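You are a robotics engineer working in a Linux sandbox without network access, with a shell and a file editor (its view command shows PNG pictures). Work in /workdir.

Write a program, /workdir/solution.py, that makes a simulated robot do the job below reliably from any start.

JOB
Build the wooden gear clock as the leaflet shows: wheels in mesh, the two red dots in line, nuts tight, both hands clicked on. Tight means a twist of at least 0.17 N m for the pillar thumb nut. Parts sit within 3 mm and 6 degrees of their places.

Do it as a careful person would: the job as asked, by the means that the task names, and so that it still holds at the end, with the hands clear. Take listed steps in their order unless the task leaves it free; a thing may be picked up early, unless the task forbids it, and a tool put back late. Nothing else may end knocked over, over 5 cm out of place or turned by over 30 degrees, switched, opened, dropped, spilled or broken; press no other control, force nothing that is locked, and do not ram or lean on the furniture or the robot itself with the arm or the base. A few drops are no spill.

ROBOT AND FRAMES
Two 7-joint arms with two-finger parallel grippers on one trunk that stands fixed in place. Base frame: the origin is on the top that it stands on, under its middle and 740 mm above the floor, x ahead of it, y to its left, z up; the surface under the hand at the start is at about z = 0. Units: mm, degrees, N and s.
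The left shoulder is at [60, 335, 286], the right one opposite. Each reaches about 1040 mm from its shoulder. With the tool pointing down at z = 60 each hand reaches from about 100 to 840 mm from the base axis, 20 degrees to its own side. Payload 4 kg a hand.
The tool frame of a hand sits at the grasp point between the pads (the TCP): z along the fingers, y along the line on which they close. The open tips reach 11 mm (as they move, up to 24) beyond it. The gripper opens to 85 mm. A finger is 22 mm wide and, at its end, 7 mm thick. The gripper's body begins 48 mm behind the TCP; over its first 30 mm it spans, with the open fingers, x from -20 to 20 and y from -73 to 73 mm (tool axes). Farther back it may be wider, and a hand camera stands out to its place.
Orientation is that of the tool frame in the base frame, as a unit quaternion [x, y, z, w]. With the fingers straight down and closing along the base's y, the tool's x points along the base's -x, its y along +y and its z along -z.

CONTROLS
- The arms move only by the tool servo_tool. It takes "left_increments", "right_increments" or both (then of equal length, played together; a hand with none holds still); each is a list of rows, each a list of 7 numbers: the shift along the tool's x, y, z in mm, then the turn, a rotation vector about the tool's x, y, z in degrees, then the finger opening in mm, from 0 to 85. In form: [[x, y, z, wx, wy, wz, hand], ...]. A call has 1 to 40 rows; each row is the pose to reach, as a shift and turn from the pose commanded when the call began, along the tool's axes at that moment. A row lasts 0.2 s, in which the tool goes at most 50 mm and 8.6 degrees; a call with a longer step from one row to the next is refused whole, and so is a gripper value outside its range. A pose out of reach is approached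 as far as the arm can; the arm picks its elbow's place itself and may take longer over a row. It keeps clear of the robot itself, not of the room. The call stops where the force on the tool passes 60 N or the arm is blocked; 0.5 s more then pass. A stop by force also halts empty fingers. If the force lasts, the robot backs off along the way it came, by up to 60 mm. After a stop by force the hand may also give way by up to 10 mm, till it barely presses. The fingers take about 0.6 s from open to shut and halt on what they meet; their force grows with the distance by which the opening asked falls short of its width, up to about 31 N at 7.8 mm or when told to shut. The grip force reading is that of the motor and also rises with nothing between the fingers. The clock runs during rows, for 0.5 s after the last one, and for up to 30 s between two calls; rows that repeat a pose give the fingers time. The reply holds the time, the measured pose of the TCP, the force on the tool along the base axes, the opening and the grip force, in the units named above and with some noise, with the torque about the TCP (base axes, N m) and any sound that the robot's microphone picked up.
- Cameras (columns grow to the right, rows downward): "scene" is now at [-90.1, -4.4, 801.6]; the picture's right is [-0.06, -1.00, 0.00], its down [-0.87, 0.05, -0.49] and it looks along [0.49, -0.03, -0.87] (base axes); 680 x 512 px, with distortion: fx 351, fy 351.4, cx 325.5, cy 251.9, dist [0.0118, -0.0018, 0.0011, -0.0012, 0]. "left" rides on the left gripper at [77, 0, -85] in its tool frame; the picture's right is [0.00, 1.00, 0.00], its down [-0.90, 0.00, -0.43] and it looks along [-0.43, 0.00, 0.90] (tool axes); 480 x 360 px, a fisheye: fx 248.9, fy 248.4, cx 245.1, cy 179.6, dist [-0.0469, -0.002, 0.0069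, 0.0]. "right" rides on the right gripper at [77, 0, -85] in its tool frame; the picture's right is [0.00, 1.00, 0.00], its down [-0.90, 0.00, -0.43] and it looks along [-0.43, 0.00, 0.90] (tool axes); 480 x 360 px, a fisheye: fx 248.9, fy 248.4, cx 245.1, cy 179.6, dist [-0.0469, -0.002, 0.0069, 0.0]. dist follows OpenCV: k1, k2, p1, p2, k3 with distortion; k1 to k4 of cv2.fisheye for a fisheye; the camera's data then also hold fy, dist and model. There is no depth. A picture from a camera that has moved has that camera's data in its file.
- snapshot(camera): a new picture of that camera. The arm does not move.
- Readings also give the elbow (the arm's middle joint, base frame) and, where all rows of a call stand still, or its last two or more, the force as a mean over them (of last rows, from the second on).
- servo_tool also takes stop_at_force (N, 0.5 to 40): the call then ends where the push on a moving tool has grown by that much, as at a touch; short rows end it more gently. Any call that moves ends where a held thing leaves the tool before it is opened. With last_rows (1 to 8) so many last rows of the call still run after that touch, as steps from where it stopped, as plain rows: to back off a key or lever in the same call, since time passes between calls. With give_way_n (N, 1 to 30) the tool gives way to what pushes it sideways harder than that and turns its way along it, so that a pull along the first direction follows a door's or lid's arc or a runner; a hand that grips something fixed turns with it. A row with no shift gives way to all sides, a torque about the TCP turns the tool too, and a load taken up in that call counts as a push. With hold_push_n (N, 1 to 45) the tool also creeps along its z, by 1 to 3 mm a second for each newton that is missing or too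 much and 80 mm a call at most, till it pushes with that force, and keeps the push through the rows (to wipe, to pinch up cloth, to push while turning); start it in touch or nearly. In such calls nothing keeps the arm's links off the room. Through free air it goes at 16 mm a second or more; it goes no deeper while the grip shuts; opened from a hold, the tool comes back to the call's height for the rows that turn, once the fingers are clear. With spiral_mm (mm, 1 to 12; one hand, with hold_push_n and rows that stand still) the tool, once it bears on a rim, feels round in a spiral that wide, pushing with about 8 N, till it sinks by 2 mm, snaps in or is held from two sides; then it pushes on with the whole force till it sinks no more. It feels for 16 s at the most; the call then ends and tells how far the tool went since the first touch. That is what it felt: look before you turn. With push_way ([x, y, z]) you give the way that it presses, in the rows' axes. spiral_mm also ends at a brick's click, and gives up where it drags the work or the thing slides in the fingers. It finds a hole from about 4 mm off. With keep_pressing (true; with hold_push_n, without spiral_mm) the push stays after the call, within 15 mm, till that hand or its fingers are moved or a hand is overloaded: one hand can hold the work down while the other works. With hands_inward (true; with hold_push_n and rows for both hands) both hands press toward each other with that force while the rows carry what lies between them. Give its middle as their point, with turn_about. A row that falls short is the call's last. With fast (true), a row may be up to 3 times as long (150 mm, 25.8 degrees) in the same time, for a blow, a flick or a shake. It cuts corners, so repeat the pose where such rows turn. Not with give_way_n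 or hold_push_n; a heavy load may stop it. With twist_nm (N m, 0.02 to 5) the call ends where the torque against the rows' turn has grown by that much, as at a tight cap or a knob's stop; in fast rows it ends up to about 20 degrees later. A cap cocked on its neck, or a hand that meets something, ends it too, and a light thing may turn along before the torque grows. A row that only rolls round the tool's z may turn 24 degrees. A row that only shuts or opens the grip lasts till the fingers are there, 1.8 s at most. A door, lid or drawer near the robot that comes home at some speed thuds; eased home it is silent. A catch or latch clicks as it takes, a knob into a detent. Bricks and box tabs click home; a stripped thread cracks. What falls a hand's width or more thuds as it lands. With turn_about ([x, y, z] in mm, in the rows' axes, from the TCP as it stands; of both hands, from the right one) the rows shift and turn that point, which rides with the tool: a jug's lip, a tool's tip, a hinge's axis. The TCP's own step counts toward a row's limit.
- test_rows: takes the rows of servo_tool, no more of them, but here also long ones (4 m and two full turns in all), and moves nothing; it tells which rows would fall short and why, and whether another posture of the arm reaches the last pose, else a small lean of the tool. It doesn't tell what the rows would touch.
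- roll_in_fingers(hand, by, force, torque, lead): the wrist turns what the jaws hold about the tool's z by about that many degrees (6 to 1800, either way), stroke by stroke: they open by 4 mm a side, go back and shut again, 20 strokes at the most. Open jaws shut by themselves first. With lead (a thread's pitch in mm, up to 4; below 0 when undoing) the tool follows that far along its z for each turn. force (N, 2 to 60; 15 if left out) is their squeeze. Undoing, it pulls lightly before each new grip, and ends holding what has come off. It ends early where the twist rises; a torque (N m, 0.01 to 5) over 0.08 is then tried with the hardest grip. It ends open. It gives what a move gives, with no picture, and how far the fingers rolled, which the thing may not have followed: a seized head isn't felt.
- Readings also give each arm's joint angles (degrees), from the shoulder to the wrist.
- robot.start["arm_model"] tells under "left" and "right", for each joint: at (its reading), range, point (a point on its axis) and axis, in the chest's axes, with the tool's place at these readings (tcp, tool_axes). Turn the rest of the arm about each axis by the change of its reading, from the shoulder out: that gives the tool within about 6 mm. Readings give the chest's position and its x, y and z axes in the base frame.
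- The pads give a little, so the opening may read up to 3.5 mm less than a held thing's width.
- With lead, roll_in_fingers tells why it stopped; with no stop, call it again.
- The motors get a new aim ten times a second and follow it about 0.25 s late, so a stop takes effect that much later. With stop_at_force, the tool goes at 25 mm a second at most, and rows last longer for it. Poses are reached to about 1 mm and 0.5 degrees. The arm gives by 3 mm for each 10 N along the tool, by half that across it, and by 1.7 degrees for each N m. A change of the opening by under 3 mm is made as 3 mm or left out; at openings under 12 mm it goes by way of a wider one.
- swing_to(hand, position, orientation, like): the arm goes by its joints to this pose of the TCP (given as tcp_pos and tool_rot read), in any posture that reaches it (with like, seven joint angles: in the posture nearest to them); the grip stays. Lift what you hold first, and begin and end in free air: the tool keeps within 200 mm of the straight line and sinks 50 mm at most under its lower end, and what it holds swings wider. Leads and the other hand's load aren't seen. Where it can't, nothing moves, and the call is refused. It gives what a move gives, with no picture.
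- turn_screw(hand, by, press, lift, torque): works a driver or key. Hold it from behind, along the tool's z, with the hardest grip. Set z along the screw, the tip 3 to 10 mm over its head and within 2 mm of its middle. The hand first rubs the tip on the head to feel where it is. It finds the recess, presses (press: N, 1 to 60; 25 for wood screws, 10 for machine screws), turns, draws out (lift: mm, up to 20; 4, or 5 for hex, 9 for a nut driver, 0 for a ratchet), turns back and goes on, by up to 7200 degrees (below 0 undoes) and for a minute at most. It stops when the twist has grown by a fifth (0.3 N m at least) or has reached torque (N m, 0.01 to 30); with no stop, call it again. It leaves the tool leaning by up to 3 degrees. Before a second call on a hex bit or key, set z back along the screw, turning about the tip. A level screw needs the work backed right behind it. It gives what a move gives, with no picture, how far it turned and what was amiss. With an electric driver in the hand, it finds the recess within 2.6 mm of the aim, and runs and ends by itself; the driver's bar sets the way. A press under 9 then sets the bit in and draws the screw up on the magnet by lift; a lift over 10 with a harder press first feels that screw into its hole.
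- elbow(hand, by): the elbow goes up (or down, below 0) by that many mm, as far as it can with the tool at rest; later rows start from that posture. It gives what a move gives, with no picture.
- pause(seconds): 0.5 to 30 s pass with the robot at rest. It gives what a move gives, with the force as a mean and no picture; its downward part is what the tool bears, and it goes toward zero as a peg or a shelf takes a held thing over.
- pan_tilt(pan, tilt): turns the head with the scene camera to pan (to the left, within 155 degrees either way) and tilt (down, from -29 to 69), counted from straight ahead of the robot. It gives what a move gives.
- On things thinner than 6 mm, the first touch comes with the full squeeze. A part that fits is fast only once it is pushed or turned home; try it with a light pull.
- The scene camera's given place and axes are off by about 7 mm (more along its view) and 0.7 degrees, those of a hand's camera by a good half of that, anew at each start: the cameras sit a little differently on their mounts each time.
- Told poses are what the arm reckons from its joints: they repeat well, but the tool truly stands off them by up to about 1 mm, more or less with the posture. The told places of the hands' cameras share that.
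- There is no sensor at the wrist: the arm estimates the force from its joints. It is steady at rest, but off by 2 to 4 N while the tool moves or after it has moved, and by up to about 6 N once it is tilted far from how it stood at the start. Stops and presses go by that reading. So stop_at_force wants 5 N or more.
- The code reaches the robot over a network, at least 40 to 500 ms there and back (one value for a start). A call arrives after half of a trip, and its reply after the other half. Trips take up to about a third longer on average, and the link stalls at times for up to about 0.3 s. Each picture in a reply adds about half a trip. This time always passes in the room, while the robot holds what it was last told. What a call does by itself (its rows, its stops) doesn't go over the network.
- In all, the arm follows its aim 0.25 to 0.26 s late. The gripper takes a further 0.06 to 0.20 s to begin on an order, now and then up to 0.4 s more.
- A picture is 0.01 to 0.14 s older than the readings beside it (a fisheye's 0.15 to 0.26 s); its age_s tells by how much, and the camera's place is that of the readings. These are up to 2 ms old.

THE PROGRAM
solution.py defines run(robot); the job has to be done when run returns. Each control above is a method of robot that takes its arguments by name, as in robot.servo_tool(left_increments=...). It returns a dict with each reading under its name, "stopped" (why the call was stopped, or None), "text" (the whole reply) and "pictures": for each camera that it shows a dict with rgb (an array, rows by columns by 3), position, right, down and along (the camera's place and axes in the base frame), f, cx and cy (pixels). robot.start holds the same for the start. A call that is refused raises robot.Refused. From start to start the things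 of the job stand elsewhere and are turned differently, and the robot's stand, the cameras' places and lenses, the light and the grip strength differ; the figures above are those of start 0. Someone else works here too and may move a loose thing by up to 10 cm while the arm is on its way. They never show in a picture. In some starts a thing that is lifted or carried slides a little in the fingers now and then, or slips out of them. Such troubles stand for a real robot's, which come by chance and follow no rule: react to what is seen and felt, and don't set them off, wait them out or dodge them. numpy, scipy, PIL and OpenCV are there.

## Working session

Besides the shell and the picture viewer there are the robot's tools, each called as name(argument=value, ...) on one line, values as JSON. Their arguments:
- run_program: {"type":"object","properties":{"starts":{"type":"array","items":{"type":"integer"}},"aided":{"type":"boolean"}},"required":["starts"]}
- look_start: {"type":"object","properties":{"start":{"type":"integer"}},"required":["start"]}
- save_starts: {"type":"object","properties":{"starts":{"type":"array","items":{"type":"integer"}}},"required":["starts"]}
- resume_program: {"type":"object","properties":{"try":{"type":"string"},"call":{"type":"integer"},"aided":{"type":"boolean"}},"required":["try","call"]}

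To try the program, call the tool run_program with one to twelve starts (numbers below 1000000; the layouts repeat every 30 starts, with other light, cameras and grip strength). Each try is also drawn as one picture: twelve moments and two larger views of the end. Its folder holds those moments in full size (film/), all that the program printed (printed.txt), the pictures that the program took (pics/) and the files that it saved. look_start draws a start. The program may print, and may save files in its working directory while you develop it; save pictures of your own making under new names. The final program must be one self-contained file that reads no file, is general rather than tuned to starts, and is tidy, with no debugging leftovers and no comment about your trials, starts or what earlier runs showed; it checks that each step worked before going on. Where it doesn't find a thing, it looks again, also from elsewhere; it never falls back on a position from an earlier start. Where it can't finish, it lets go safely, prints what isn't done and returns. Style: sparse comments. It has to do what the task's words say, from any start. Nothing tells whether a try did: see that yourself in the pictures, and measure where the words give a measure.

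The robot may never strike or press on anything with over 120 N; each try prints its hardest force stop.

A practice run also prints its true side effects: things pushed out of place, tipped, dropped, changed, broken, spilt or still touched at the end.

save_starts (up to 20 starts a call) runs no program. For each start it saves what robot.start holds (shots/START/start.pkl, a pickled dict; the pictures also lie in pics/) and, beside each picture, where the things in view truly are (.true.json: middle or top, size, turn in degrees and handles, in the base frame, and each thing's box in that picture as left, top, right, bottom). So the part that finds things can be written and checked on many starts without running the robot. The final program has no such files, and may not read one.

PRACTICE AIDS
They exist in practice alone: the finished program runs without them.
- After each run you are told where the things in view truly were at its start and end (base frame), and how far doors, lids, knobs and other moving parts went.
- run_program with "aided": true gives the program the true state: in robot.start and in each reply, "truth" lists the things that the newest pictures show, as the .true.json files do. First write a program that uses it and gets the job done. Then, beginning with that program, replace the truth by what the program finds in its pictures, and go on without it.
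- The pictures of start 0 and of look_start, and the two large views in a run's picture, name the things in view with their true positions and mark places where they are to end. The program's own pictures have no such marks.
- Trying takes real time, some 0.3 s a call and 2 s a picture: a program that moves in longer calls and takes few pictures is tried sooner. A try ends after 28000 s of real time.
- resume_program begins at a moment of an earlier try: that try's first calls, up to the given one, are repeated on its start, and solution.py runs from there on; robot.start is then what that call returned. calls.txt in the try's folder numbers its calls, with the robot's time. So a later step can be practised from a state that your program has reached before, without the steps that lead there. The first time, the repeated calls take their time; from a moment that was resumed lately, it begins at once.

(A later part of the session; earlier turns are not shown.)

```bash
cd /workdir/dev; cat grips.py; cat cs.py fr.py t47.py
```

```text
# ---------------------------------------------------------------- grips

@dataclass
class Pose:
    pos: np.ndarray
    axes: np.ndarray
    yaw: float
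    width: float = 0.  # between the pads

    @property
    def pitch(self):
        return pitch_of(self.axes)

    @property
    def roll(self):
        return slope(self.axes[:, 1])

    def backed_off(self, distance):
        """The place from which the pads come down on both sides of the part."""
        return self.pos + distance * unit(UP - self.axes[:, 1] * self.axes[2, 1])


def box_points(low, high):
    size = max(5., np.max(high - low) / 6)
    ticks = [np.linspace(a, b, math.ceil((b - a) / size) + 1) for a, b in zip(low, high)]
    points = np.stack(np.meshgrid(*ticks), -1).reshape(-1, 3)
    return points[((points == low) | (points == high)).any(1)]


@lru_cache
def gripper_points(gap):
    camera = CAMERA_PLACE + [[-30, -20, -30], [20, 20, 12]]
    wrist = np.array([[-46., -46, -340], [50, 46, -160]])
    return np.vstack([box_points(*box) for box in (*gripper_boxes(gap), camera, wrist)])


def clearance(pose, gap, obstacles, backdrop):
    """The room between the hand and the parts, the boards and the leaflet that leans behind them."""
    local = gripper_points(round(gap))
    points = pose.pos + local @ pose.axes.T
    room = points[local[:, 2] < -12, 2].min() - 14
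    if pose.axes[2, 2] > -.96:
        room = min(room, (backdrop + .55 * points[:, 2] - points[:, 0]).min())
    low = points[points[:, 2] < 110]
    return min([room] + [part.distance(low).min() for part in obstacles if len(low)])


def closing_lines(part):
    """(cost, direction in which the pads close, offset from the part's axis) for each way across the part."""
    if not part.stands:
        return [(0, side * unit(np.cross(UP, part.axes[:, 2])), 0) for side in (1, -1)]
    if part.shape is RING:
        return [(0, side * out, 92.35 * out) for out in heading(np.arange(0., 360, 15)) @ part.axes.T for side in (1, -1)]
    if part.shape in POINTERS:
        swings = range(-30, 31, 10) if part.tilt > 15 else [0]
        return [(abs(swing) / 2, part.axes @ heading(side + swing), 0) for side in (90, -90) for swing in swings]
    return [(0, line, 0) for line in heading(np.arange(0., 360, 7.5)) @ part.axes.T]


def grips_on(part, steep=False):
    """(cost, pose) for each way to take the part; a ring or pointer is taken at a steep slant only if asked."""
    inverted = part.tilt > 150 and part.shape is NUT
    part = part.upended() if inverted else part
    width, lowest = part.shape.grip
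    axis, tip = part.axes[:, 2], tip_reach(width)
    for (cost, line, off), pitch in product(closing_lines(part), range(-48, 49, 8) if part.stands else range(-65, 45, 5)):
        yaw, roll = bearing(line) - 90, slope(line)
        axes = tool_axes(yaw, pitch, roll)
        across, along = axes[:, 0], axes[:, 2]
        lean = math.degrees(math.asin(np.clip(across @ axis, -1, 1)))
        if along @ axis > .65 or abs(roll) > 42 or part.shape.period == 360 and not steep and abs(lean) > 17 + part.tilt / 3:
            continue
        # The corner of the pads that is nearest to the foot goes down to `lowest`.
        corner = part.pos + off + axis * (lowest + 1.8 * part.shape.radius * max(0., along @ axis))
        if part.stands:
            sideways = 12 if inverted else 11 * max(0., 1 - abs(lean) / 25)
            corner -= np.sign(lean) * sideways * (across - axis * (across @ axis))
        pos = corner + np.sign(lean) * 11 * across - tip * along
        if not part.stands:
            lift = unit(UP - axis * axis[2])
            floor = max(part.bottom + 2.5, part.middle[2] - 9)
            pos += lift * (floor - (pos + tip * along)[2] + 11 * abs(across[2])) / lift[2]
        spine = (part.pos + off + np.outer(np.arange(.25, part.shape.height, .5), axis) - pos) @ axes
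        bite = np.sum((abs(spine[:, 0]) < 11.1) & (spine[:, 2] < tip)) / 2
        yield cost + math.hypot(pitch, lean, 1.5 * roll) + 8 * max(0., 5 - bite), Pose(pos, axes, yaw, width)


def flange_grips(pin):
    """Ways to take the lying pin by its flange: good enough to lay it down elsewhere."""
    flange = PIN.drums[1]
    for (_, line, _), pitch in product(closing_lines(pin), range(-60, 45, 5)):
        axes = tool_axes(bearing(line) - 90, pitch)
        place = [6.5 * np.clip(pitch / 25, -1, 1), 0, tip_reach(2 * flange.radius) - 5]
        pos = pin.point(UP * (flange.low + flange.high) / 2) - axes @ place
        yield 70 + abs(pitch), Pose(pos, axes, bearing(line) - 90, 2 * flange.radius)


def arm_grips(pointer):
    """Ways to take a pointer by its arm where its hub is hemmed in: good enough to lay it down elsewhere."""
    for out, side, pitch in product((32, 40), (1, -1), range(-48, 49, 8)):
        line, width = side * pointer.axes[:, 1], 7.
        axes = tool_axes(bearing(line) - 90, pitch, slope(line))
        lean = abs(axes[:, 0] @ pointer.axes[:, 2])
        if lean < .5 and abs(slope(line)) < 42:
            pos = pointer.point([out, 0, .7 + 11 * lean]) - tip_reach(width) * axes[:, 2]
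            yield 30 + out + math.hypot(pitch, 120 * lean), Pose(pos, axes, bearing(line) - 90, width)


def in_grip(part, pos, axes):
    """The part in the tool frame, once the pads have centred and squared it."""
    held = part.within(pos, axes)
    axis = held.axes[:, 2]
    held = held.moved(0, np.degrees(np.cross(axis, unit(axis * [1, 0, 1]))))
    sideways = math.copysign(92.35, held.pos[1]) if part.shape is RING else 0.
    return replace(held, pos=np.array([held.pos[0], sideways, held.pos[2]]))


def pose_for(held, goal, yaw, period=0.):
    """The tool pose, headed about `yaw`, that puts the held part at the goal; its spin counts modulo `period`."""
    spins = [0.] if goal.stands or goal.shape in POINTERS else [side - bearing(held.axes[1]) for side in (90, -90)]
    axes = min((goal.axes @ turn(UP * spin) @ held.axes.T for spin in spins), key=lambda axes: axes[2, 2])
    exact = bearing(axes[:, 1]) - 90
    yaw += wrap(exact - yaw, period) if period else 0.
    axes = turn(UP * (yaw - exact)) @ axes
    return Pose(goal.pos - axes @ held.pos, axes, yaw)


def peek_place(pose, height):
    """From here the camera looks along the fingers, past anything that they hold, at where the pose would put them."""
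    return at_height(pose.pos - pose.axes @ [65, 0, 70], height)


def finger_tips(pose, gap):
    tips = [[x, side * (gap / 2 + y), tip_reach(gap)] for x in range(-12, 13, 4) for y in (1, 5, 9) for side in (1, -1)]
    return pose.pos + tips @ pose.axes.T


def clutter(part, places, picture):
    """The share of these places, taken at the level of the part's foot, that look unlike the surface round it."""
    around = part.middle + heading(np.arange(0., 360, 10)) * (part.shape.radius + 7)
    tones = []
    for points in (places, around):
        points = points * [1, 1, 0] + part.bottom * UP
        points = points[picture.shows(points, [part])]
        if len(points) < 5:
            return 0.
        tones.append(-np.diff(np.log(sample(picture.rgb, picture.project(points)) + 10)))
    return np.mean(np.linalg.norm(tones[0] - np.median(tones[1], axis=0), axis=1) > .16)
# usage: cs.py RUN from to [every] [ncols] [scale] : contact sheet of the program's pictures by call number
import sys,glob,cv2,numpy as np,json
from tl import grid
d=sorted(glob.glob(f'/workdir/runs/{sys.argv[1]}*'))[0]; a,b=int(sys.argv[2]),int(sys.argv[3])
ev,n,sc=[float(x) for x in (sys.argv[4:]+['1','5','.6'][len(sys.argv[4:]):])]
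calls=[l.split() for l in open(d+'/calls.txt')]; snaps=[(int(c[0]),float(c[1])) for c in calls if c[3]=='snapshot']
fs=sorted(glob.glob(d+'/pics/*.png'),key=lambda f:int(f.split('/')[-1].split('_')[0]))
fs=fs[len(fs)-len(snaps):]
ims=[]
for f,(c,t) in zip(fs,snaps):
    if a<=c<=b:
        im=cv2.imread(f)[::-1,::-1]; im=(255*(im/255)**.8).astype(np.uint8); im=cv2.resize(im,None,fx=sc,fy=sc,interpolation=cv2.INTER_AREA if sc<1 else cv2.INTER_CUBIC)
        cv2.putText(im,'%d %.0fs %s'%(c,t,f.split('_')[-1][0]),(4,14),0,.5,(0,255,255)); ims.append(im)
ims=ims[::int(ev)]
cv2.imwrite('/workdir/v/a.png',grid(ims,int(n))); print(len(ims),len(fs),len(snaps))
# offline view of a run of the final build
from off import *
class FRun:
    def __init__(s,run,centre=None,yaw=None):
        s.dir=rundir(run); calls=[l.split() for l in open(s.dir+'/calls.txt')]; snaps=[int(c[0]) for c in calls if c[3]=='snapshot']
        fs=sorted(glob.glob(s.dir+'/pics/*.png'),key=lambda f:int(f.split('/')[-1].split('_')[0])); s.files=dict(zip(snaps,fs[len(fs)-len(snaps):]))
        s.hands={k:FH(k) for k in ('left','right')}; s.levels={}
        for side,h in s.hands.items():
            ks=[k for k in snaps if s.files[k].endswith(side+'.png')][:9]; P=[s.pic(k) for k in ks]
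            for p in P[:5]:
                h.mount=np.zeros(6)
                if seat_camera(p)>.65: break
            plate=best_first(standing(joined([]),P[:5]))[0]; plate=upright(PLATE,plate.pos,plate.spin); top=plate.point(PLATE_TOP*UP)
            plate=refine(plate,P[5:]+nearest_views(P[:5],top,2),[5,5,5,.3,.3,3],reaches=(7,5,3,2,1.5,1.5),mount_slack=MOUNT_SLACK)
            s.plate=upright(PLATE,plate.pos,plate.spin); s.levels[side]=plate.pos[2]; say(side,h.mount,plate.pos,plate.spin,plate.score)
    def pic(s,call,gap=85.):
        f=s.files[call]; p=pic(f,s.hands[f.split('_')[-1][:-4]],gap); p.call=call; return p
    def job(s,k,side='right'):
        job=fake_job(int(s.dir.split('start')[1])%30); job.levels=s.levels; job.plate=replace(s.plate,pos=at_height(s.plate.pos,s.levels[side]))
        job.built=[upright(t.shape,at_height(t.pos,RING_TOP if t.shape is NUT else t.pos[2]),t.spin) for t in SEATS[:k]]; job.todo=SEATS[k:]; job.hand=job.hands[side=='right']
        return job
from fr import *
r=FRun('042_start200'); job=r.job(7); seat=SEATS[7]
for c in (493,497,501,505,509):
    p=r.pic(c); ok=job.track_plate(p,[job.goal(seat)]); g=job.goal(seat); part=on_seat(g,p)
    t=settle_leaning(part,[p])
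    say(c,ok,job.plate.pos,job.plate.spin,'|',part.pos-g.pos,part.tilt,wrap(part.spin-g.spin),part.score,'| lean',t.pos-g.pos,t.tilt,wrap(t.spin-g.spin),t.score)
```

```bash
cd /workdir/dev; cat vision.py
```

```text
# ---------------------------------------------------------------- seeing

SURE, PLAIN = .4, .52
GRID = 1.5
TCP_IN_VIEW = np.array([0., 33.2, 109.2])
GROUND = np.stack(np.meshgrid(np.arange(40, 640, GRID), np.arange(-640, 640, GRID), 0), -1)[:, :, 0].astype(np.float32)


def gripper_boxes(gap):
    """The fingers and what lies behind them, as (low, high) corners in the tool frame."""
    tip, half = tip_reach(gap), gap / 2
    finger = [([-11, half, tip - 38], [11, half + 7.2, tip]),
              ([-8, half + 2, tip - 38], [8, half + 11, tip - 7]),
              ([-14, half + 2, tip - 58], [14, half + 16, tip - 35]),
              ([-14, half + 2, tip - 58], [14, half + 31, tip - 42]),
              ([-20, 0, -110], [20, max(52, half + 31), min(-48, tip - 55)])]
    boxes = np.array(finger, float)
    return np.vstack([boxes, np.sort(boxes * [1, -1, 1], axis=1), [[[-38, -43, -160], [38, 43, -72]]]])


def sample(image, uv):
    shape = uv.shape[:-1]
    uv = uv.astype(np.float32).reshape(-1, shape[-1], 2)
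    values = cv2.remap(image, uv, None, cv2.INTER_LINEAR, borderMode=cv2.BORDER_REPLICATE)
    return values.reshape(*shape, *image.shape[2:])


def grain(rgb, blur):
    """Per pixel, how clearly an edge runs there, as the cosine and sine of twice its normal's angle."""
    tone = np.log(cv2.GaussianBlur(rgb, (0, 0), blur) + 25)
    tone += 1.5 * (tone - tone.mean(2, keepdims=True))
    dv, du = np.gradient(tone, axis=(0, 1))
    uu, vv, uv = (du * du).sum(2), (dv * dv).sum(2), (du * dv).sum(2)
    scale = .7 * (uu + vv) + .6 * cv2.GaussianBlur(uu + vv, (0, 0), 1.5 * blur + 1) + (.045 / (blur + .7)) ** 2
    return np.dstack([(uu - vv) / scale, 2 * uv / scale]).astype(np.float32)


class Picture:
    """A picture from a hand's fisheye camera."""

    def __init__(self, data, hand):
        self.rgb = np.asarray(data['rgb'], np.float32)
        self.focal = np.array([data['f'], data['fy']], float)
        self.centre = np.array([data['cx'], data['cy']], float)
        self.bend = [*data['dist'][::-1], 1]
        axes = Rotation.from_matrix(np.array([data['right'], data['down'], data['along']]).T).as_matrix()
        self.told = hand.pos - axes @ TCP_IN_VIEW, axes
        self.hand = hand
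        self.tool = hand.pos, hand.axes, hand.gap
        self.fields = {}
        tag_picture(self)  #DBG

    @cached_property
    def grey(self):
        """The log colour of a mid grey, with the cast taken from the grey finger pads."""
        gap = self.tool[2]
        pads = self.pads().point([[11, side * (gap / 2 + 4.4), tip_reach(gap) - back]
                                  for side in (1, -1) for back in range(12, 33, 4)])
        cast = np.median(np.log(sample(self.rgb, self.project(pads)) + 10), axis=0)
        return cast - cast.mean() + np.median(np.log(self.rgb[20:200:4, 60:420:4] + 10).mean(2))

    def camera(self, mount=None):
        """The camera's place and axes, corrected by how it really sits on the hand."""
        mount = self.hand.mount if mount is None else mount
        place, axes = self.told
        return place + axes @ mount[:3], axes @ turn(mount[3:])

    @property
    def eye(self):
        return self.camera()[0]

    def project(self, points, mount=None):
        place, axes = self.camera(mount)
        local = (points - place) @ axes
        flat = local[..., :2]
        radius = np.sqrt((flat ** 2).sum(-1)) + 1e-9
        angle = np.arctan2(radius, local[..., 2])
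        return flat * (angle * np.polyval(self.bend, angle ** 2) / radius)[..., None] * self.focal + self.centre

    def shows(self, points, others=()):
        (pos, axes, gap), eye = self.tool, self.eye
        local = ((points - pos) @ axes)[:, None, None]
        boxes = gripper_boxes(gap) + [[-1, -.3, -1], [1, .3, 1]]
        ends = (boxes - local) / ((eye - pos) @ axes - local + 1e-9)
        seen = self.covers(self.project(points))
        seen &= ~(np.maximum(ends.min(2).max(2), 0) < np.minimum(ends.max(2).min(2), 1)).any(1)
        for other in others:
            seen &= ~other.hides(points, eye)
        return seen

    @cached_property
    def matt(self):
        """The picture with its brightness evened out, so that highlights on brass make no edges."""
        rgb = self.rgb + 15
        return rgb * (110 / rgb.mean(2, keepdims=True)) ** .75 - 15

    def colours(self, shape):
        return self.matt if shape.tint == YELLOW else self.rgb

    def grain(self, shape, blur):
        blur = min((.8, 1.4, 2.4, 4.), key=lambda b: abs(math.log(b / blur)))
        key = blur, shape.tint == YELLOW
        if key not in self.fields:
            self.fields[key] = grain(self.colours(shape), blur)
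        return self.fields[key]

    def plan(self, z):
        """The work area at height z as seen from straight above, and where the picture covers it."""
        uv = self.project(GROUND + np.float32(z * UP))
        return sample(self.rgb, uv), self.covers(uv)

    def covers(self, uv):
        inside = ((uv > 5) & (uv < np.array(self.rgb.shape[1::-1]) - 6)).all(-1)
        return inside & (np.linalg.norm(uv - self.centre, axis=-1) < 240)

    def trace(self, part, others=()):
        """The part's visible edge points, with their normals and lengths in the picture."""
        points, along = part.outline(self.eye)
        seen = self.shows(points, [part, *others]) | (part.shape is PADS)
        points, along = points[seen], along[seen]
        step = self.project(points + along / 2) - self.project(points - along / 2)
        return points, unit(step)[:, ::-1] * [1, -1], np.linalg.norm(step, axis=1)

    def pads(self):
        return Part(PADS, *self.tool[:2])

    def pixels_per_mm(self, point):
        return self.focal[0] / np.linalg.norm(point - self.eye)

    def nearest_edges(self, shape, points, normals, reach):
        """Where the picture has an edge beside each point, and how much to trust it."""
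        offsets = np.arange(-reach - 2, reach + 2.01, .5)
        line = self.project(points)[:, None] + offsets[:, None] * normals[:, None]
        beside = normals[:, None, ::-1] * [.8, -.8]
        profile = sum(sample(self.colours(shape), line + side * beside) for side in (-1, 0, 1)) / 3
        slope = 2 * np.linalg.norm(gaussian_filter1d(profile, 1.3, axis=1, order=1), axis=2)[:, 3:-3]
        offsets, before, here, after = offsets[4:-4], slope[:, :-2], slope[:, 1:-1], slope[:, 2:]
        merit = np.where((here >= before) & (here > after), np.sqrt(here) * np.exp(-(offsets / reach) ** 2), 0)
        best = np.arange(len(points)), merit.argmax(1)
        offset = offsets[best[1]] + .25 * (before - after)[best] / np.minimum((before + after - 2 * here)[best], -1e-6)
        trust = np.where(merit[best] > 0, here[best] ** 2 / (here[best] ** 2 + 25), 0)
        return self.project(points) + np.clip(offset, -reach, reach)[:, None] * normals, trust


def match(part, pictures, shifts=np.zeros((1, 3)), blur=.5, others=()):
    """How well the part's edges fit the pictures at each of the shifts; near 0 for no likeness."""
    total, length = np.zeros(len(shifts)), 0.
    for picture in pictures:
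        points, normals, lengths = picture.trace(part, others)
        if len(points) < 8:
            continue
        field = picture.grain(part.shape, blur * picture.pixels_per_mm(part.middle))
        doubled = np.c_[normals[:, 0] ** 2 - normals[:, 1] ** 2, 2 * normals[:, 0] * normals[:, 1]]
        total += (sample(field, picture.project(points + shifts[:, None])) * doubled).sum(2) @ lengths
        length += lengths.sum()
    return total / (length + 25)


def marks_match(part, pictures):
    """How well the marks alone fit, as a round rim may belong to another thing."""
    bare = replace(part.shape, rims=[], drums=[replace(drum, smooth=False) for drum in part.shape.drums])
    return match(replace(part, shape=bare), pictures)[0]


def lattice(reach, step, ways=np.eye(3)[:2]):
    ticks = np.arange(-(reach // step), reach // step + 1) * step
    return np.stack(np.meshgrid(*[ticks] * len(ways)), -1).reshape(-1, len(ways)) @ ways


def slide(part, pictures, reach, step, others=(), ways=np.eye(3)[:2]):
    """The part shifted to where it fits best."""
    shifts = lattice(reach, step, ways)
    scores = match(part, pictures, shifts, step * .6, others)
    return replace(part.moved(shifts[scores.argmax()]), score=scores.max())


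def refine(part, pictures, slack, others=(), frame=np.eye(3), reaches=(3, 2, 1.5), mount_slack=0.):
    """Fits the part to the edges. `slack` is how far it may be off: three shifts and three turns in `frame`.

    With `mount_slack`, the camera's seat on the hand is fitted as well.
    """
    hand = pictures[0].hand
    slack = np.r_[slack, np.zeros(6) + mount_slack]
    free, state = np.flatnonzero(slack), np.zeros(12)
    mount = hand.mount

    def placed(x):
        return part.moved(frame @ x[:3], frame @ x[3:6])

    def misses(x):
        now = placed(x)
        return np.concatenate([((picture.project((pads or now).point(local), mount + x[6:]) - found) * normals).sum(1)
                               for picture, pads, local, normals, found, _ in pairs])

    for reach in reaches:
        pairs = []
        for picture in pictures:
            for pads in [None, picture.pads()] if slack[6:].any() else [None]:
                now = pads or placed(state)
                points, normals, lengths = picture.trace(now, others)
                if len(points) >= 8:
                    found, trust = picture.nearest_edges(now.shape, points, normals, 1.5 if pads else reach)
                    pairs.append((picture, pads, (points - now.pos) @ now.axes, normals, found, trust * lengths.clip(0, 3)))
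        if not pairs:
            return replace(part, score=0.)
        trust, miss = np.concatenate([pair[-1] for pair in pairs]), misses(state)
        slopes = np.array([misses(state + .01 * np.eye(12)[i]) - miss for i in free]).T * 100
        step = np.zeros(len(free))
        for spread in reach * np.array([.6, .4, .3, .25, .25]):
            weighted = slopes.T * trust / (1 + ((miss + slopes @ step) / spread) ** 2)
            step = -np.linalg.solve(weighted @ slopes + np.diag(slack[free] ** -2.),
                                    weighted @ miss + state[free] / slack[free] ** 2)
        state[free] += step
        hand.mount = mount + state[6:]
    part = placed(state)
    return replace(part, score=match(part, pictures, others=others)[0])


MOUNT_SLACK = (4, 4, 4, .6, .6, .6)


def seat_camera(picture):
    """Finds how the camera sits on the hand from where it sees the open fingers."""
    hand, axes = picture.hand, picture.told[1]
    pads = picture.pads()
    for reach, step in ((16, 2), (2, .5)):
        pads = slide(pads, [picture], reach, step, ways=axes.T)
    hand.mount = hand.mount - np.r_[(pads.pos - picture.pads().pos) @ axes, 0, 0, 0]
    return refine(picture.pads(), [picture], np.zeros(6), reaches=(2.5, 2, 1.5, 1.5), mount_slack=MOUNT_SLACK).score


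def peaks(field, least, count):
    top = (field >= cv2.dilate(field, np.ones((9, 9)))) & (field > least)
    return GROUND[top][np.argsort(-field[top])[:count]].astype(float)


def round_faces(shape, pictures, floor):
    """Places where the first of the shape's rims, and those level with it, may be."""
    z = shape.rims[0][1]
    reach = round(shape.rims[0][0] / GRID) + 3
    u, v = np.meshgrid(*[np.arange(-reach, reach + 1) * GRID] * 2)
    band = sum(np.exp(-((np.hypot(u, v) - r) / 1.2) ** 2) for r, level in shape.rims if level == z)
    twice = 2 * np.arctan2(v, u)
    total = weight = 0
    for picture in pictures:
        rgb, covered = picture.plan(floor + z)
        field = grain(rgb, .7) * covered[..., None]
        total = total + sum(cv2.filter2D(field[..., i], -1, band * wave(twice) / band.sum())
                            for i, wave in enumerate((np.cos, np.sin)))
        weight = weight + covered
    return [upright(shape, at_height(p, floor)) for p in peaks(np.float32(total / np.sqrt(weight + .5)), .2, 6)]


def tinted_spots(shape, picture):
    rgb, covered = picture.plan(20)
    tone = cv2.GaussianBlur(np.log(rgb + 25) @ np.float32(shape.tint), (0, 0), 1.5)
    standout = cv2.morphologyEx(tone, cv2.MORPH_TOPHAT, np.ones((21, 21)))
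    return peaks(cv2.GaussianBlur(standout, (0, 0), 3) * covered, .12, 10) + 20 * UP


def material_share(part, picture, others=(), shifts=np.zeros((1, 3))):
    """How much of the part's visible surface has the colour that it should, at each of the shifts."""
    shares = []
    for material, radius, z in part.shape.skin:
        points = part.point(heading(np.arange(0., 360, 15)) * radius + UP * z)
        points = points[picture.shows(points, [part, *others])]
        if len(points) > 3:
            red, green, blue = (np.log(sample(picture.rgb, picture.project(points + shifts[:, None])) + 10) - picture.grey).T
            traits = np.array([red - green, green - blue, (red + green + blue) / 3]).T
            low, high = np.array(material).T
            shares.append(np.exp(-(((traits - traits.clip(low, high)) / [.05, .06, .2]) ** 2).sum(2)).mean(1))
    return (2 * np.mean(shares, axis=0) + np.min(shares, axis=0)) / 3 if shares else np.zeros(len(shifts))


def rated(part, pictures, others=(), blur=.5):
    share = max(material_share(part, picture, others)[0] for picture in pictures) if part.shape.skin else 1.
    score = match(part, pictures, blur=blur, others=others)[0] * (.35 + .65 * min(1., share / .7))
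    return replace(part, score=min(score, marks_match(part, pictures) + .1) if part.shape in POINTERS else score)


def nearest_views(pictures, point, count=3):
    showing = [picture for picture in pictures if picture.shows(point[None])[0]] or pictures
    return sorted(showing, key=lambda picture: np.linalg.norm(picture.eye - point))[:count]


def facing(part, pictures):
    """The pictures, first those that see the part's top most squarely."""
    return sorted(pictures, key=lambda picture: unit(part.middle - picture.eye) @ part.axes[:, 2])


def best_first(parts):
    return sorted(parts, key=lambda part: -part.score)


def spun(part, pictures, others=(), reach=180.):
    """The part spun about its axis to where its marks fit, and its dot looks red."""
    def merit(turned):
        reds = [0.]
        for picture in pictures if part.shape.dot else ():
            dot = turned.point([part.shape.dot])
            if picture.shows(dot, [turned, *others])[0]:
                reds.append((np.log(sample(picture.rgb, picture.project(dot))[0] + 10) - picture.grey) @ RED)
        return match(turned, pictures[:2], blur=.8, others=others)[0] + .25 * max(reds)

    reach = min(reach, part.shape.period // 4 * 2 + 2)
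    return max((part.moved(0, part.axes[:, 2] * angle) for angle in np.arange(-reach, reach, 2.)), key=merit)


def settle(part, pictures, others=(), slack=(3, 3, 4, 2, 2, 2), reach=4):
    """The part fitted to the pictures from a guess that is a few millimetres off and turned anyhow."""
    slack = np.array(slack, float)
    fitted = refine(slide(core(part), pictures, reach, 1, others), pictures, slack, others)
    if part.shape.marks:
        fitted = refine(spun(replace(fitted, shape=part.shape), pictures, others), pictures, slack, others)
    return rated(fitted, pictures, others)


def settle_leaning(part, pictures, others=()):
    return rated(refine(part, pictures, (3, 3, 4, 12, 12, 5), others, reaches=(4, 3, 2, 1.5)), pictures, others)


def level_or_leaning(guess, pictures, others=()):
    """The part standing near the guess: level, unless a lean fits clearly better."""
    level = upright(guess.shape, guess.middle - UP * guess.shape.height / 2, guess.spin)
    level = replace(slide(core(level), pictures, 10.5, 1.5, others, np.eye(3)), shape=guess.shape)
    level = settle(level, pictures, others, (3, 3, 4, 0, 0, 2), reach=2)
    tilted = settle_leaning(level, pictures, others)
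    return tilted if tilted.tilt > 3 and tilted.score > level.score + .04 else level


def distinct(parts):
    """The best of each group of parts that claim the same place, best first."""
    kept = []
    for part in best_first(parts):
        if all(apart(part.middle, other.middle) > 14 for other in kept):
            kept.append(part)
    return kept


def standing(shape, pictures, others=()):
    plain = replace(shape, marks=())
    guesses = [guess for floor in shape.floors for guess in round_faces(plain, pictures, floor)]
    guesses = distinct(settle(guess, nearest_views(pictures, guess.middle), others) for guess in guesses)
    return [settle(replace(guess, shape=shape), nearest_views(pictures, guess.middle), others)
            for guess in guesses[:5] if guess.score > .15]


def lying(shape, pictures, spot, eye, others=()):
    """The best fit of the shape on its side, somewhere on the ray from `eye` through `spot`."""
    radius, guesses = (shape.radius + shape.drums[-1].radius) / 2, []
    plain = replace(shape, marks=())
    for floor in shape.floors:
        middle = eye + (spot - eye) * (eye[2] - floor - radius) / (eye[2] - spot[2])
        views = nearest_views(pictures, middle)
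        for angle in range(0, 180 if shape.lying_tilt == 90 else 360, 20):
            axes = turn([0, 0, angle]) @ turn([0, shape.lying_tilt, 0])
            guesses.append((slide(Part(plain, middle - axes[:, 2] * shape.height / 2, axes), views, 9, 1.5, others), views))
    fits = []
    for rank, (guess, views) in enumerate(sorted(guesses, key=lambda guess: -guess[0].score)[:6]):
        for dip in (0, 24, -24) if rank < 3 else (0,):
            fit = guess.moved(0, unit(np.cross(UP, guess.axes[:, 2])) * dip)
            fit = slide(fit, views, 6, 1.5, others, np.eye(3)) if dip else fit
            fits.append(rated(refine(fit, views, (4, 4, 6, 25, 25, 25), others, reaches=(5, 4, 3, 2, 1.5)), views, others))
    return replace(max(fits, key=lambda fit: fit.score), shape=shape)


def leaning(shape, pictures, spot, reach, others=()):
    """The best fit of a flat part that is propped up on something within `reach` of the spot."""
    plain, shifts, step = replace(shape, marks=()), lattice(reach, 2.5), 6 if shape is RING else 15
    every = math.ceil(len(plain.edges) / 70)
    sparse = replace(plain, rims=[], marks=[plain.edges[::every] * [1, 1, 1, every, every, every]])
    lifts = [lift for lift in np.arange(-4, 5) * 700 / shape.radius if abs(lift) < reach and 0 < spot[2] + lift < 100]
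    twists = [heading(way) * tilt for tilt in range(0, 5 * step, step)
              for way in np.linspace(0, 360, 1 + 4 * tilt // step, endpoint=False)]
    sightings = []
    for picture, lift, twist in product(pictures, lifts or [0], twists):
        guess = upright(sparse, spot + UP * (lift - shape.height / 2)).moved(0, twist)
        if unit(picture.eye - spot) @ guess.axes[:, 2] > .5:
            scores = match(guess, [picture], shifts, 1.5) * (.3 + material_share(guess, picture, shifts=shifts))
            for _ in range(2):
                shift = shifts[scores.argmax()]
                sightings.append((replace(guess.moved(shift), shape=plain, score=scores.max()), picture.eye))
                scores[np.linalg.norm(shifts - shift, axis=1) < 8] = -1
    guesses = [rated(slide(guess, pictures, 40, 2, ways=unit(guess.middle - eye)[None]), pictures, blur=1.2)
               for guess, eye in sorted(sightings, key=lambda sighting: -sighting[0].score)[:200]]
    kept = []
    for guess in best_first(guesses):
        if all(np.linalg.norm(guess.middle - p.middle) > 6 or guess.axes[:, 2] @ p.axes[:, 2] < .95 for p in kept):
            kept.append(guess)
    fits = best_first(settle_leaning(guess, pictures) for guess in kept[:20])
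    for count in (8, 2):
        fits = best_first(settle_leaning(spun(replace(fit, shape=shape), facing(fit, pictures)), pictures, others)
                          for fit in fits[:count])
    return fits[0] if fits else upright(shape, spot)


def fallen(shape, pictures, others=()):
    """Fits of the shape on its side, wherever its colour stands out and no known part explains that."""
    found, tried, explained = [], [], [other.point(other.shape.dot) for other in others if other.shape.dot]
    explained += [other.point([*d.centre, (d.low + d.high) / 2]) for other in others for d in other.shape.drums if d.radius > 4]
    for picture in pictures if shape.tint else ():
        for spot in tinted_spots(shape, picture):
            known = any(np.linalg.norm(np.cross(unit(spot - picture.eye), p - picture.eye)) < 14 for p in explained)
            if not known and sum(apart(spot, p) < 14 for p in tried) < 2:
                found.append(lying(shape, pictures, spot, picture.eye, others))
                tried.append(spot)
                explained += [found[-1].middle] if found[-1].score > SURE else []
    return distinct(found)
```

```bash
cd /workdir/dev; cat shapes.py; cat head.py
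```

```text
# ---------------------------------------------------------------- the parts

def circle(radius, z, centre=(0., 0.)):
    """Points on an edge, each with the stretch of edge that it stands for."""
    n = int(np.clip(radius * 4, 16, 160))
    angles = np.arange(n) * 360 / n
    return np.hstack([heading(angles) * radius + [*centre, z], heading(angles + 90) * 2 * np.pi * radius / n])


def segment(a, b):
    a, b = np.array(a, float), np.array(b, float)
    n = max(2, round(np.linalg.norm(b - a) / 1.5))
    return np.hstack([a + np.outer((np.arange(n) + .5) / n, b - a), np.tile((b - a) / n, (n, 1))])


@dataclass(frozen=True)
class Drum:
    radius: float
    low: float
    high: float
    bore: float = 0.
    centre: tuple = (0., 0.)
    smooth: bool = True


@dataclass(eq=False)
class Shape:
    """A part as drums about upright axes, with its foot at z = 0 and any pointer or dot along x."""
    name: str
    drums: list
    rims: list          # (radius, z) of the round edges about its axis
    marks: list = ()    # the edges that show how it is turned
    period: float = 0.  # the turn after which the marks repeat
    skin: list = ()     # (material, radius, z) of bands on its surface
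    floors: tuple = ()  # heights at which it may rest
    grip: tuple = ()    # the width between the pads and the lowest that the finger tips may go
    tint: tuple = ()    # for a part that may lie on its side: weights of log red, green and blue that make it stand out
    dot: tuple = ()     # the middle of its red dot

    def __post_init__(self):
        self.edges = np.vstack([circle(*rim) for rim in self.rims] + list(self.marks))
        self.radius = max(d.radius for d in self.drums)
        self.height = max(d.high for d in self.drums)
        self.bulk = math.hypot(max(d.radius + math.hypot(*d.centre) for d in self.drums), self.height)
        self.lying_tilt = 90 if len(self.drums) == 1 else 101


@dataclass(eq=False)
class Part:
    shape: Shape
    pos: np.ndarray
    axes: np.ndarray
    score: float = 0.
    oriented: bool = False  # where both ends look alike: whether it is known which is the top

    @property
    def spin(self):
        return bearing(self.axes[:, 0])

    @property
    def tilt(self):
        return math.degrees(math.acos(np.clip(self.axes[2, 2], -1, 1)))

    @property
    def stands(self):
        return self.tilt < (40 if self.shape.tint else 70)

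    @property
    def middle(self):
        return self.point([0, 0, self.shape.height / 2])

    @property
    def bottom(self):
        lean = math.sin(math.radians(self.tilt))
        return min(self.point(UP * z)[2] - d.radius * lean for d in self.shape.drums for z in (d.low, d.high))

    def point(self, local):
        return self.pos + np.asarray(local, float) @ self.axes.T

    def moved(self, shift, twist=(0, 0, 0)):
        """Shifted, and turned about its middle."""
        spin = turn(twist)
        return replace(self, pos=self.middle + shift + spin @ (self.pos - self.middle), axes=spin @ self.axes)

    def upended(self):
        return self.moved(0, self.axes[:, 0] * 180)

    def swung(self, pivot, angle):
        """Turned about the upright line through `pivot`."""
        spin = turn(UP * angle)
        return replace(self, pos=pivot + spin @ (self.pos - pivot), axes=spin @ self.axes)

    def within(self, pos, axes):
        """The part as seen from the frame at `pos` with these axes."""
        return replace(self, pos=(self.pos - pos) @ axes, axes=axes.T @ self.axes)

    def carried(self, pos, axes):
        """The reverse of `within`."""
        return replace(self, pos=pos + axes @ self.pos, axes=axes @ self.axes)

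    def distance(self, points):
        """How far the points are from the part's drums; below 0 inside."""
        local = (np.atleast_2d(points) - self.pos) @ self.axes
        gaps = []
        for drum in self.shape.drums:
            radial = np.hypot(*(local[:, :2] - drum.centre).T)
            across = np.maximum(radial - drum.radius, drum.bore - radial if drum.bore else -np.inf)
            gaps.append(np.maximum(across, np.maximum(drum.low - local[:, 2], local[:, 2] - drum.high)))
        return np.min(gaps, axis=0)

    def holds(self, point):
        return self.distance(point)[0] < 1

    def hides(self, points, eye):
        points, eye = (points - self.pos) @ self.axes, (eye - self.pos) @ self.axes
        way = eye - points
        way[:, 2] += 1e-9
        hidden = np.zeros(len(points), bool)
        if np.all((points * points).sum(1) - (points * unit(way)).sum(1) ** 2 > self.shape.bulk ** 2):
            return hidden
        for drum in self.shape.drums:
            ends = np.sort((np.array([drum.low + .1, drum.high - .1]) - points[:, 2:]) / way[:, 2:], axis=1).clip(0, 1)
            off = points[:, :2] - drum.centre
            closest = np.clip(-(off * way[:, :2]).sum(1) / ((way[:, :2] ** 2).sum(1) + 1e-9), *ends.T)
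            radii = np.linalg.norm(off[:, None] + np.c_[ends, closest][..., None] * way[:, None, :2], axis=2)
            hidden |= (ends[:, 1] > ends[:, 0]) & (radii.min(1) < drum.radius - .1) & (radii.max(1) > drum.bore + .1)
        return hidden

    def outline(self, eye):
        """The edges and the flanks of the drums as seen from `eye`."""
        pieces, local = [self.shape.edges], (eye - self.pos) @ self.axes
        for drum in self.shape.drums:
            away = apart(local, drum.centre)
            if drum.smooth and drum.high - drum.low > 4 and away > drum.radius * 1.2:
                for side in (-1, 1):
                    angle = bearing(local[:2] - drum.centre) + side * math.degrees(math.acos(drum.radius / away))
                    flank = heading(angle)[:2] * drum.radius + drum.centre
                    pieces.append(segment([*flank, drum.low], [*flank, drum.high]))
        edges = np.vstack(pieces)
        return self.point(edges[:, :3]), edges[:, 3:] @ self.axes.T


def upright(shape, pos, spin=0.):
    return Part(shape, np.array(pos, float), turn([0, 0, spin]))


def core(part):
    return replace(part, shape=replace(part.shape, marks=())) if part.shape.marks else part


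def spokes(count, inner, outer, width, z, end_width=None):
    """Both sides of evenly spread teeth, spokes or pointers."""
    ends = np.array([[inner, width / 2, z], [outer, (end_width or width) / 2, z]])
    return [segment(*(ends * [1, side, 1]) @ turn([0, 0, k * 360 / count]).T)
            for k in range(count) for side in (-1, 1)]


# Ranges of log(red / green), log(green / blue) and log brightness against the picture's median.
BRASS = (-.15, .3), (.34, 2), (-2, 2)
COPPER = (.25, .7), (.05, .45), (-2, 1)
MAPLE = (-.1, .13), (.07, .32), (-.4, 2)
WALNUT = (.08, .5), (0, .3), (-2, 1)
BLACK = (-.08, .08), (-.1, .13), (-3, -.1)
YELLOW, RED = (.2, .8, -1), (1, -.9, -.1)

BOARD_TOP, PLATE_TOP, RING_TOP = 12., 31., 61.
DOT = heading(0.) * 66
HOLE = heading(135.) * 60
STUDS = [heading(angle) * 92.5 for angle in (-45., 75., -165.)]

PLATE = Shape('back plate',
              [Drum(112, 15, 31, smooth=False), Drum(9, 31, 32.5), Drum(4.65, 32.5, 67)]
              + [Drum(3, 31, 69, centre=tuple(stud[:2])) for stud in STUDS],
              [(112, 31), (9, 32.5), (4.65, 32.5), (4.65, 67)],
              marks=[circle(5, 31, DOT[:2]), circle(5, 31, HOLE[:2])]
              + [circle(*rim, stud[:2]) for stud in STUDS for rim in ((3, 31), (2.6, 69.3))],
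              period=360, skin=[(WALNUT, 72, 31.1), (WALNUT, 109, 31.1)], floors=(0,), dot=(DOT[0], 0, 31.1))
CANNON = Shape('cannon pinion', [Drum(17.5, 0, 8.5, smooth=False), Drum(7.7, 8.5, 45), Drum(7, 45, 52)],
               [(4.4, 52), (7, 52)], marks=spokes(10, 12, 16, 3.8, 8.5), period=36,
               skin=[(COPPER, 10, 8.6), (COPPER, 7.8, 22), (COPPER, 7.8, 38)],
               floors=(0, 12, 18, 31), grip=(15.4, 24), tint=RED)
PIN = Shape('arbor pin', [Drum(4.65, .4, 8), Drum(9, 8, 9.8), Drum(4.65, 9.8, 35.4)],
            [(4.6, 35.4), (9, 9.6), (4.65, 9.8), (4.6, .4)],
            skin=[(BRASS, 4.7, 17), (BRASS, 4.7, 29), (BRASS, 6.5, 9.9)],
            floors=(0, 13, 31), grip=(9.3, 13), tint=YELLOW)
MINUTE_WHEEL = Shape('minute wheel', [Drum(47.5, 0, 8.2, smooth=False), Drum(15, 8.2, 20.2, smooth=False)],
                     [(32.8, 8.3), (4.9, 20.3)], marks=spokes(30, 42.5, 46, 4.4, 8.3) + spokes(5, 19, 31, 9, 8.3),
                     period=72, skin=[(MAPLE, 37, 8.3), (COPPER, 7.5, 20.3)], floors=(0, 12, 20, 31), grip=(29, 10))
PINION = Shape('minute pinion', MINUTE_WHEEL.drums, [], marks=spokes(8, 9.5, 13, 3.6, 20.3), period=45)
HOUR_WHEEL = Shape('hour wheel', [Drum(50.5, 0, 8.2, smooth=False), Drum(12.35, 8.2, 29), Drum(11.25, 29, 35)],
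                   [(35.8, 8.3), (18.3, 8.3), (12.35, 8.6), (12.2, 29), (11.25, 35), (8.15, 35)],
                   marks=spokes(32, 45.5, 49, 4.4, 8.3) + spokes(4, 20, 34, 9, 8.3), period=90,
                   skin=[(MAPLE, 40, 8.3)], floors=(0, 12, 20, 31), grip=(24, 12))
PILLAR = Shape('ring pillar', [Drum(8.6, 0, 24)], [(8.6, 24), (3.4, 24), (8.6, 0), (3.4, 0)],
               skin=[(COPPER, 6, 24), (COPPER, 6, 0), (COPPER, 8.7, 12)],
               floors=(0, 13.5, 31), grip=(17.2, 7), tint=RED)
RING = Shape('chapter ring', [Drum(104.9, 0, 6, bore=79.8, smooth=False)], [(104.9, 6), (79.8, 6)],
             marks=[circle(7, 6, (92.5, 0))] + [circle(3.5, 6, s[:2]) for s in STUDS], period=360,
             skin=[(MAPLE, 84, 6)], floors=(0, 12, 20), grip=(25.1, -4), dot=(92.5, 0, 6.1))
NUT = Shape('thumb nut', [Drum(10.8, 0, 11)], [(10.85, 11), (3, 11), (10.75, 0), (3, 0)],
            skin=[(BRASS, 7, 11), (BRASS, 7, 0), (BRASS, 10.9, 5.5)],
            floors=(0, 13.5, 31, 61), grip=(21.2, 2), tint=YELLOW)
SHORT_HAND = Shape('short hand', [Drum(15.5, 0, 6)], [(15.5, 6), (11, 6), (15.5, .3)],
                   marks=spokes(1, 16, 58, 10, 6, end_width=2), period=360,
                   skin=[(BLACK, 13.2, 6)], floors=(0, 12, 20, 31, 50, 61), grip=(31, .7))
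LONG_HAND = Shape('long hand', [Drum(11.5, 0, 6)], [(11.4, 6), (6.9, 6), (11.5, .3)],
                  marks=spokes(1, 12, 85, 8, 6, end_width=2), period=360,
                  skin=[(BLACK, 9.2, 6)], floors=(0, 12, 20, 31, 50, 61), grip=(22.5, .7))
POINTERS = SHORT_HAND, LONG_HAND
PAD_EDGES = [([11, 49.45, -22], [11, 49.45, 4]), ([11, 44.27, -23], [11, 44.27, 4]),
             ([11, 45, -26.65], [11, 49, -26.65]), ([11, 44, 7.45], [11, 48, 7.45]),
             ([-8, 42.6, 10.43], [6, 42.6, 10.43]), ([-11, 42.83, -15], [-11, 42.83, 6])]
PADS = Shape('open finger pads', [Drum(0, 0, 0)], [],
             [segment(*np.multiply(ends, [1, side, 1])) for ends in PAD_EDGES for side in (1, -1)])


def joined(parts):
    """The plate with the parts that sit on it, given in its frame, as one shape."""
    drums, marks = list(PLATE.drums), list(PLATE.marks)
    for part in parts:
        x, y, z = part.pos
        drums += [replace(d, low=d.low + z, high=d.high + z, centre=(x, y)) for d in part.shape.drums]
        edges = (part if part.shape is RING else core(part)).shape.edges
        marks.append(np.hstack([part.point(edges[:, :3]), edges[:, 3:] @ part.axes.T]))
    return replace(PLATE, drums=drums, marks=marks)


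def around(shape, centre):
    """The shape with only those edges that lie near the upright line through `centre`."""
    near = np.hypot(*(shape.edges[:, :2] - centre[:2]).T) < 12.4
    drums = [replace(d, smooth=d.smooth and d.radius < 12.4 and apart(d.centre, centre) < 1) for d in shape.drums]
    return replace(shape, drums=drums, rims=[], marks=[shape.edges[near]])


def either_way_up(part):
    """The part, and the same upended where it lies on its side with no telling which end is the top."""
    return [part, part.upended()] if part.shape in (PILLAR, NUT) and not (part.oriented or part.stands) else [part]
"""Builds the wooden gear clock with two arms, guided by the cameras and by touch."""
import math
from contextlib import suppress
from dataclasses import dataclass, replace
from functools import cached_property, lru_cache
from itertools import product

import cv2
import numpy as np
from scipy.ndimage import gaussian_filter1d
from scipy.spatial.transform import Rotation

UP = np.array([0., 0., 1.])


class Trouble(Exception):
    """A step did not work as expected."""


class Missing(Trouble):
    """A part cannot be found anywhere."""


class OutOfReach(Trouble):
    """The arm has no way to the pose that is needed."""


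def wrap(angle, period=360.):
    return (angle + period / 2) % period - period / 2


def heading(angle):
    a = np.radians(angle)
    return np.stack([np.cos(a), np.sin(a), 0 * a], -1)


def bearing(vector):
    return math.degrees(math.atan2(vector[1], vector[0]))


def apart(a, b):
    return math.hypot(a[0] - b[0], a[1] - b[1])


def unit(v):
    return v / (np.linalg.norm(v, axis=-1, keepdims=True) + 1e-12)


def at_height(point, z):
    return np.array([point[0], point[1], z], float)


def turn(vector):
    """Rotation matrix of a rotation vector in degrees."""
    return cv2.Rodrigues(np.radians(np.asarray(vector, float)))[0]


def turn_vector(matrix):
    return Rotation.from_matrix(matrix).as_rotvec(degrees=True)
```

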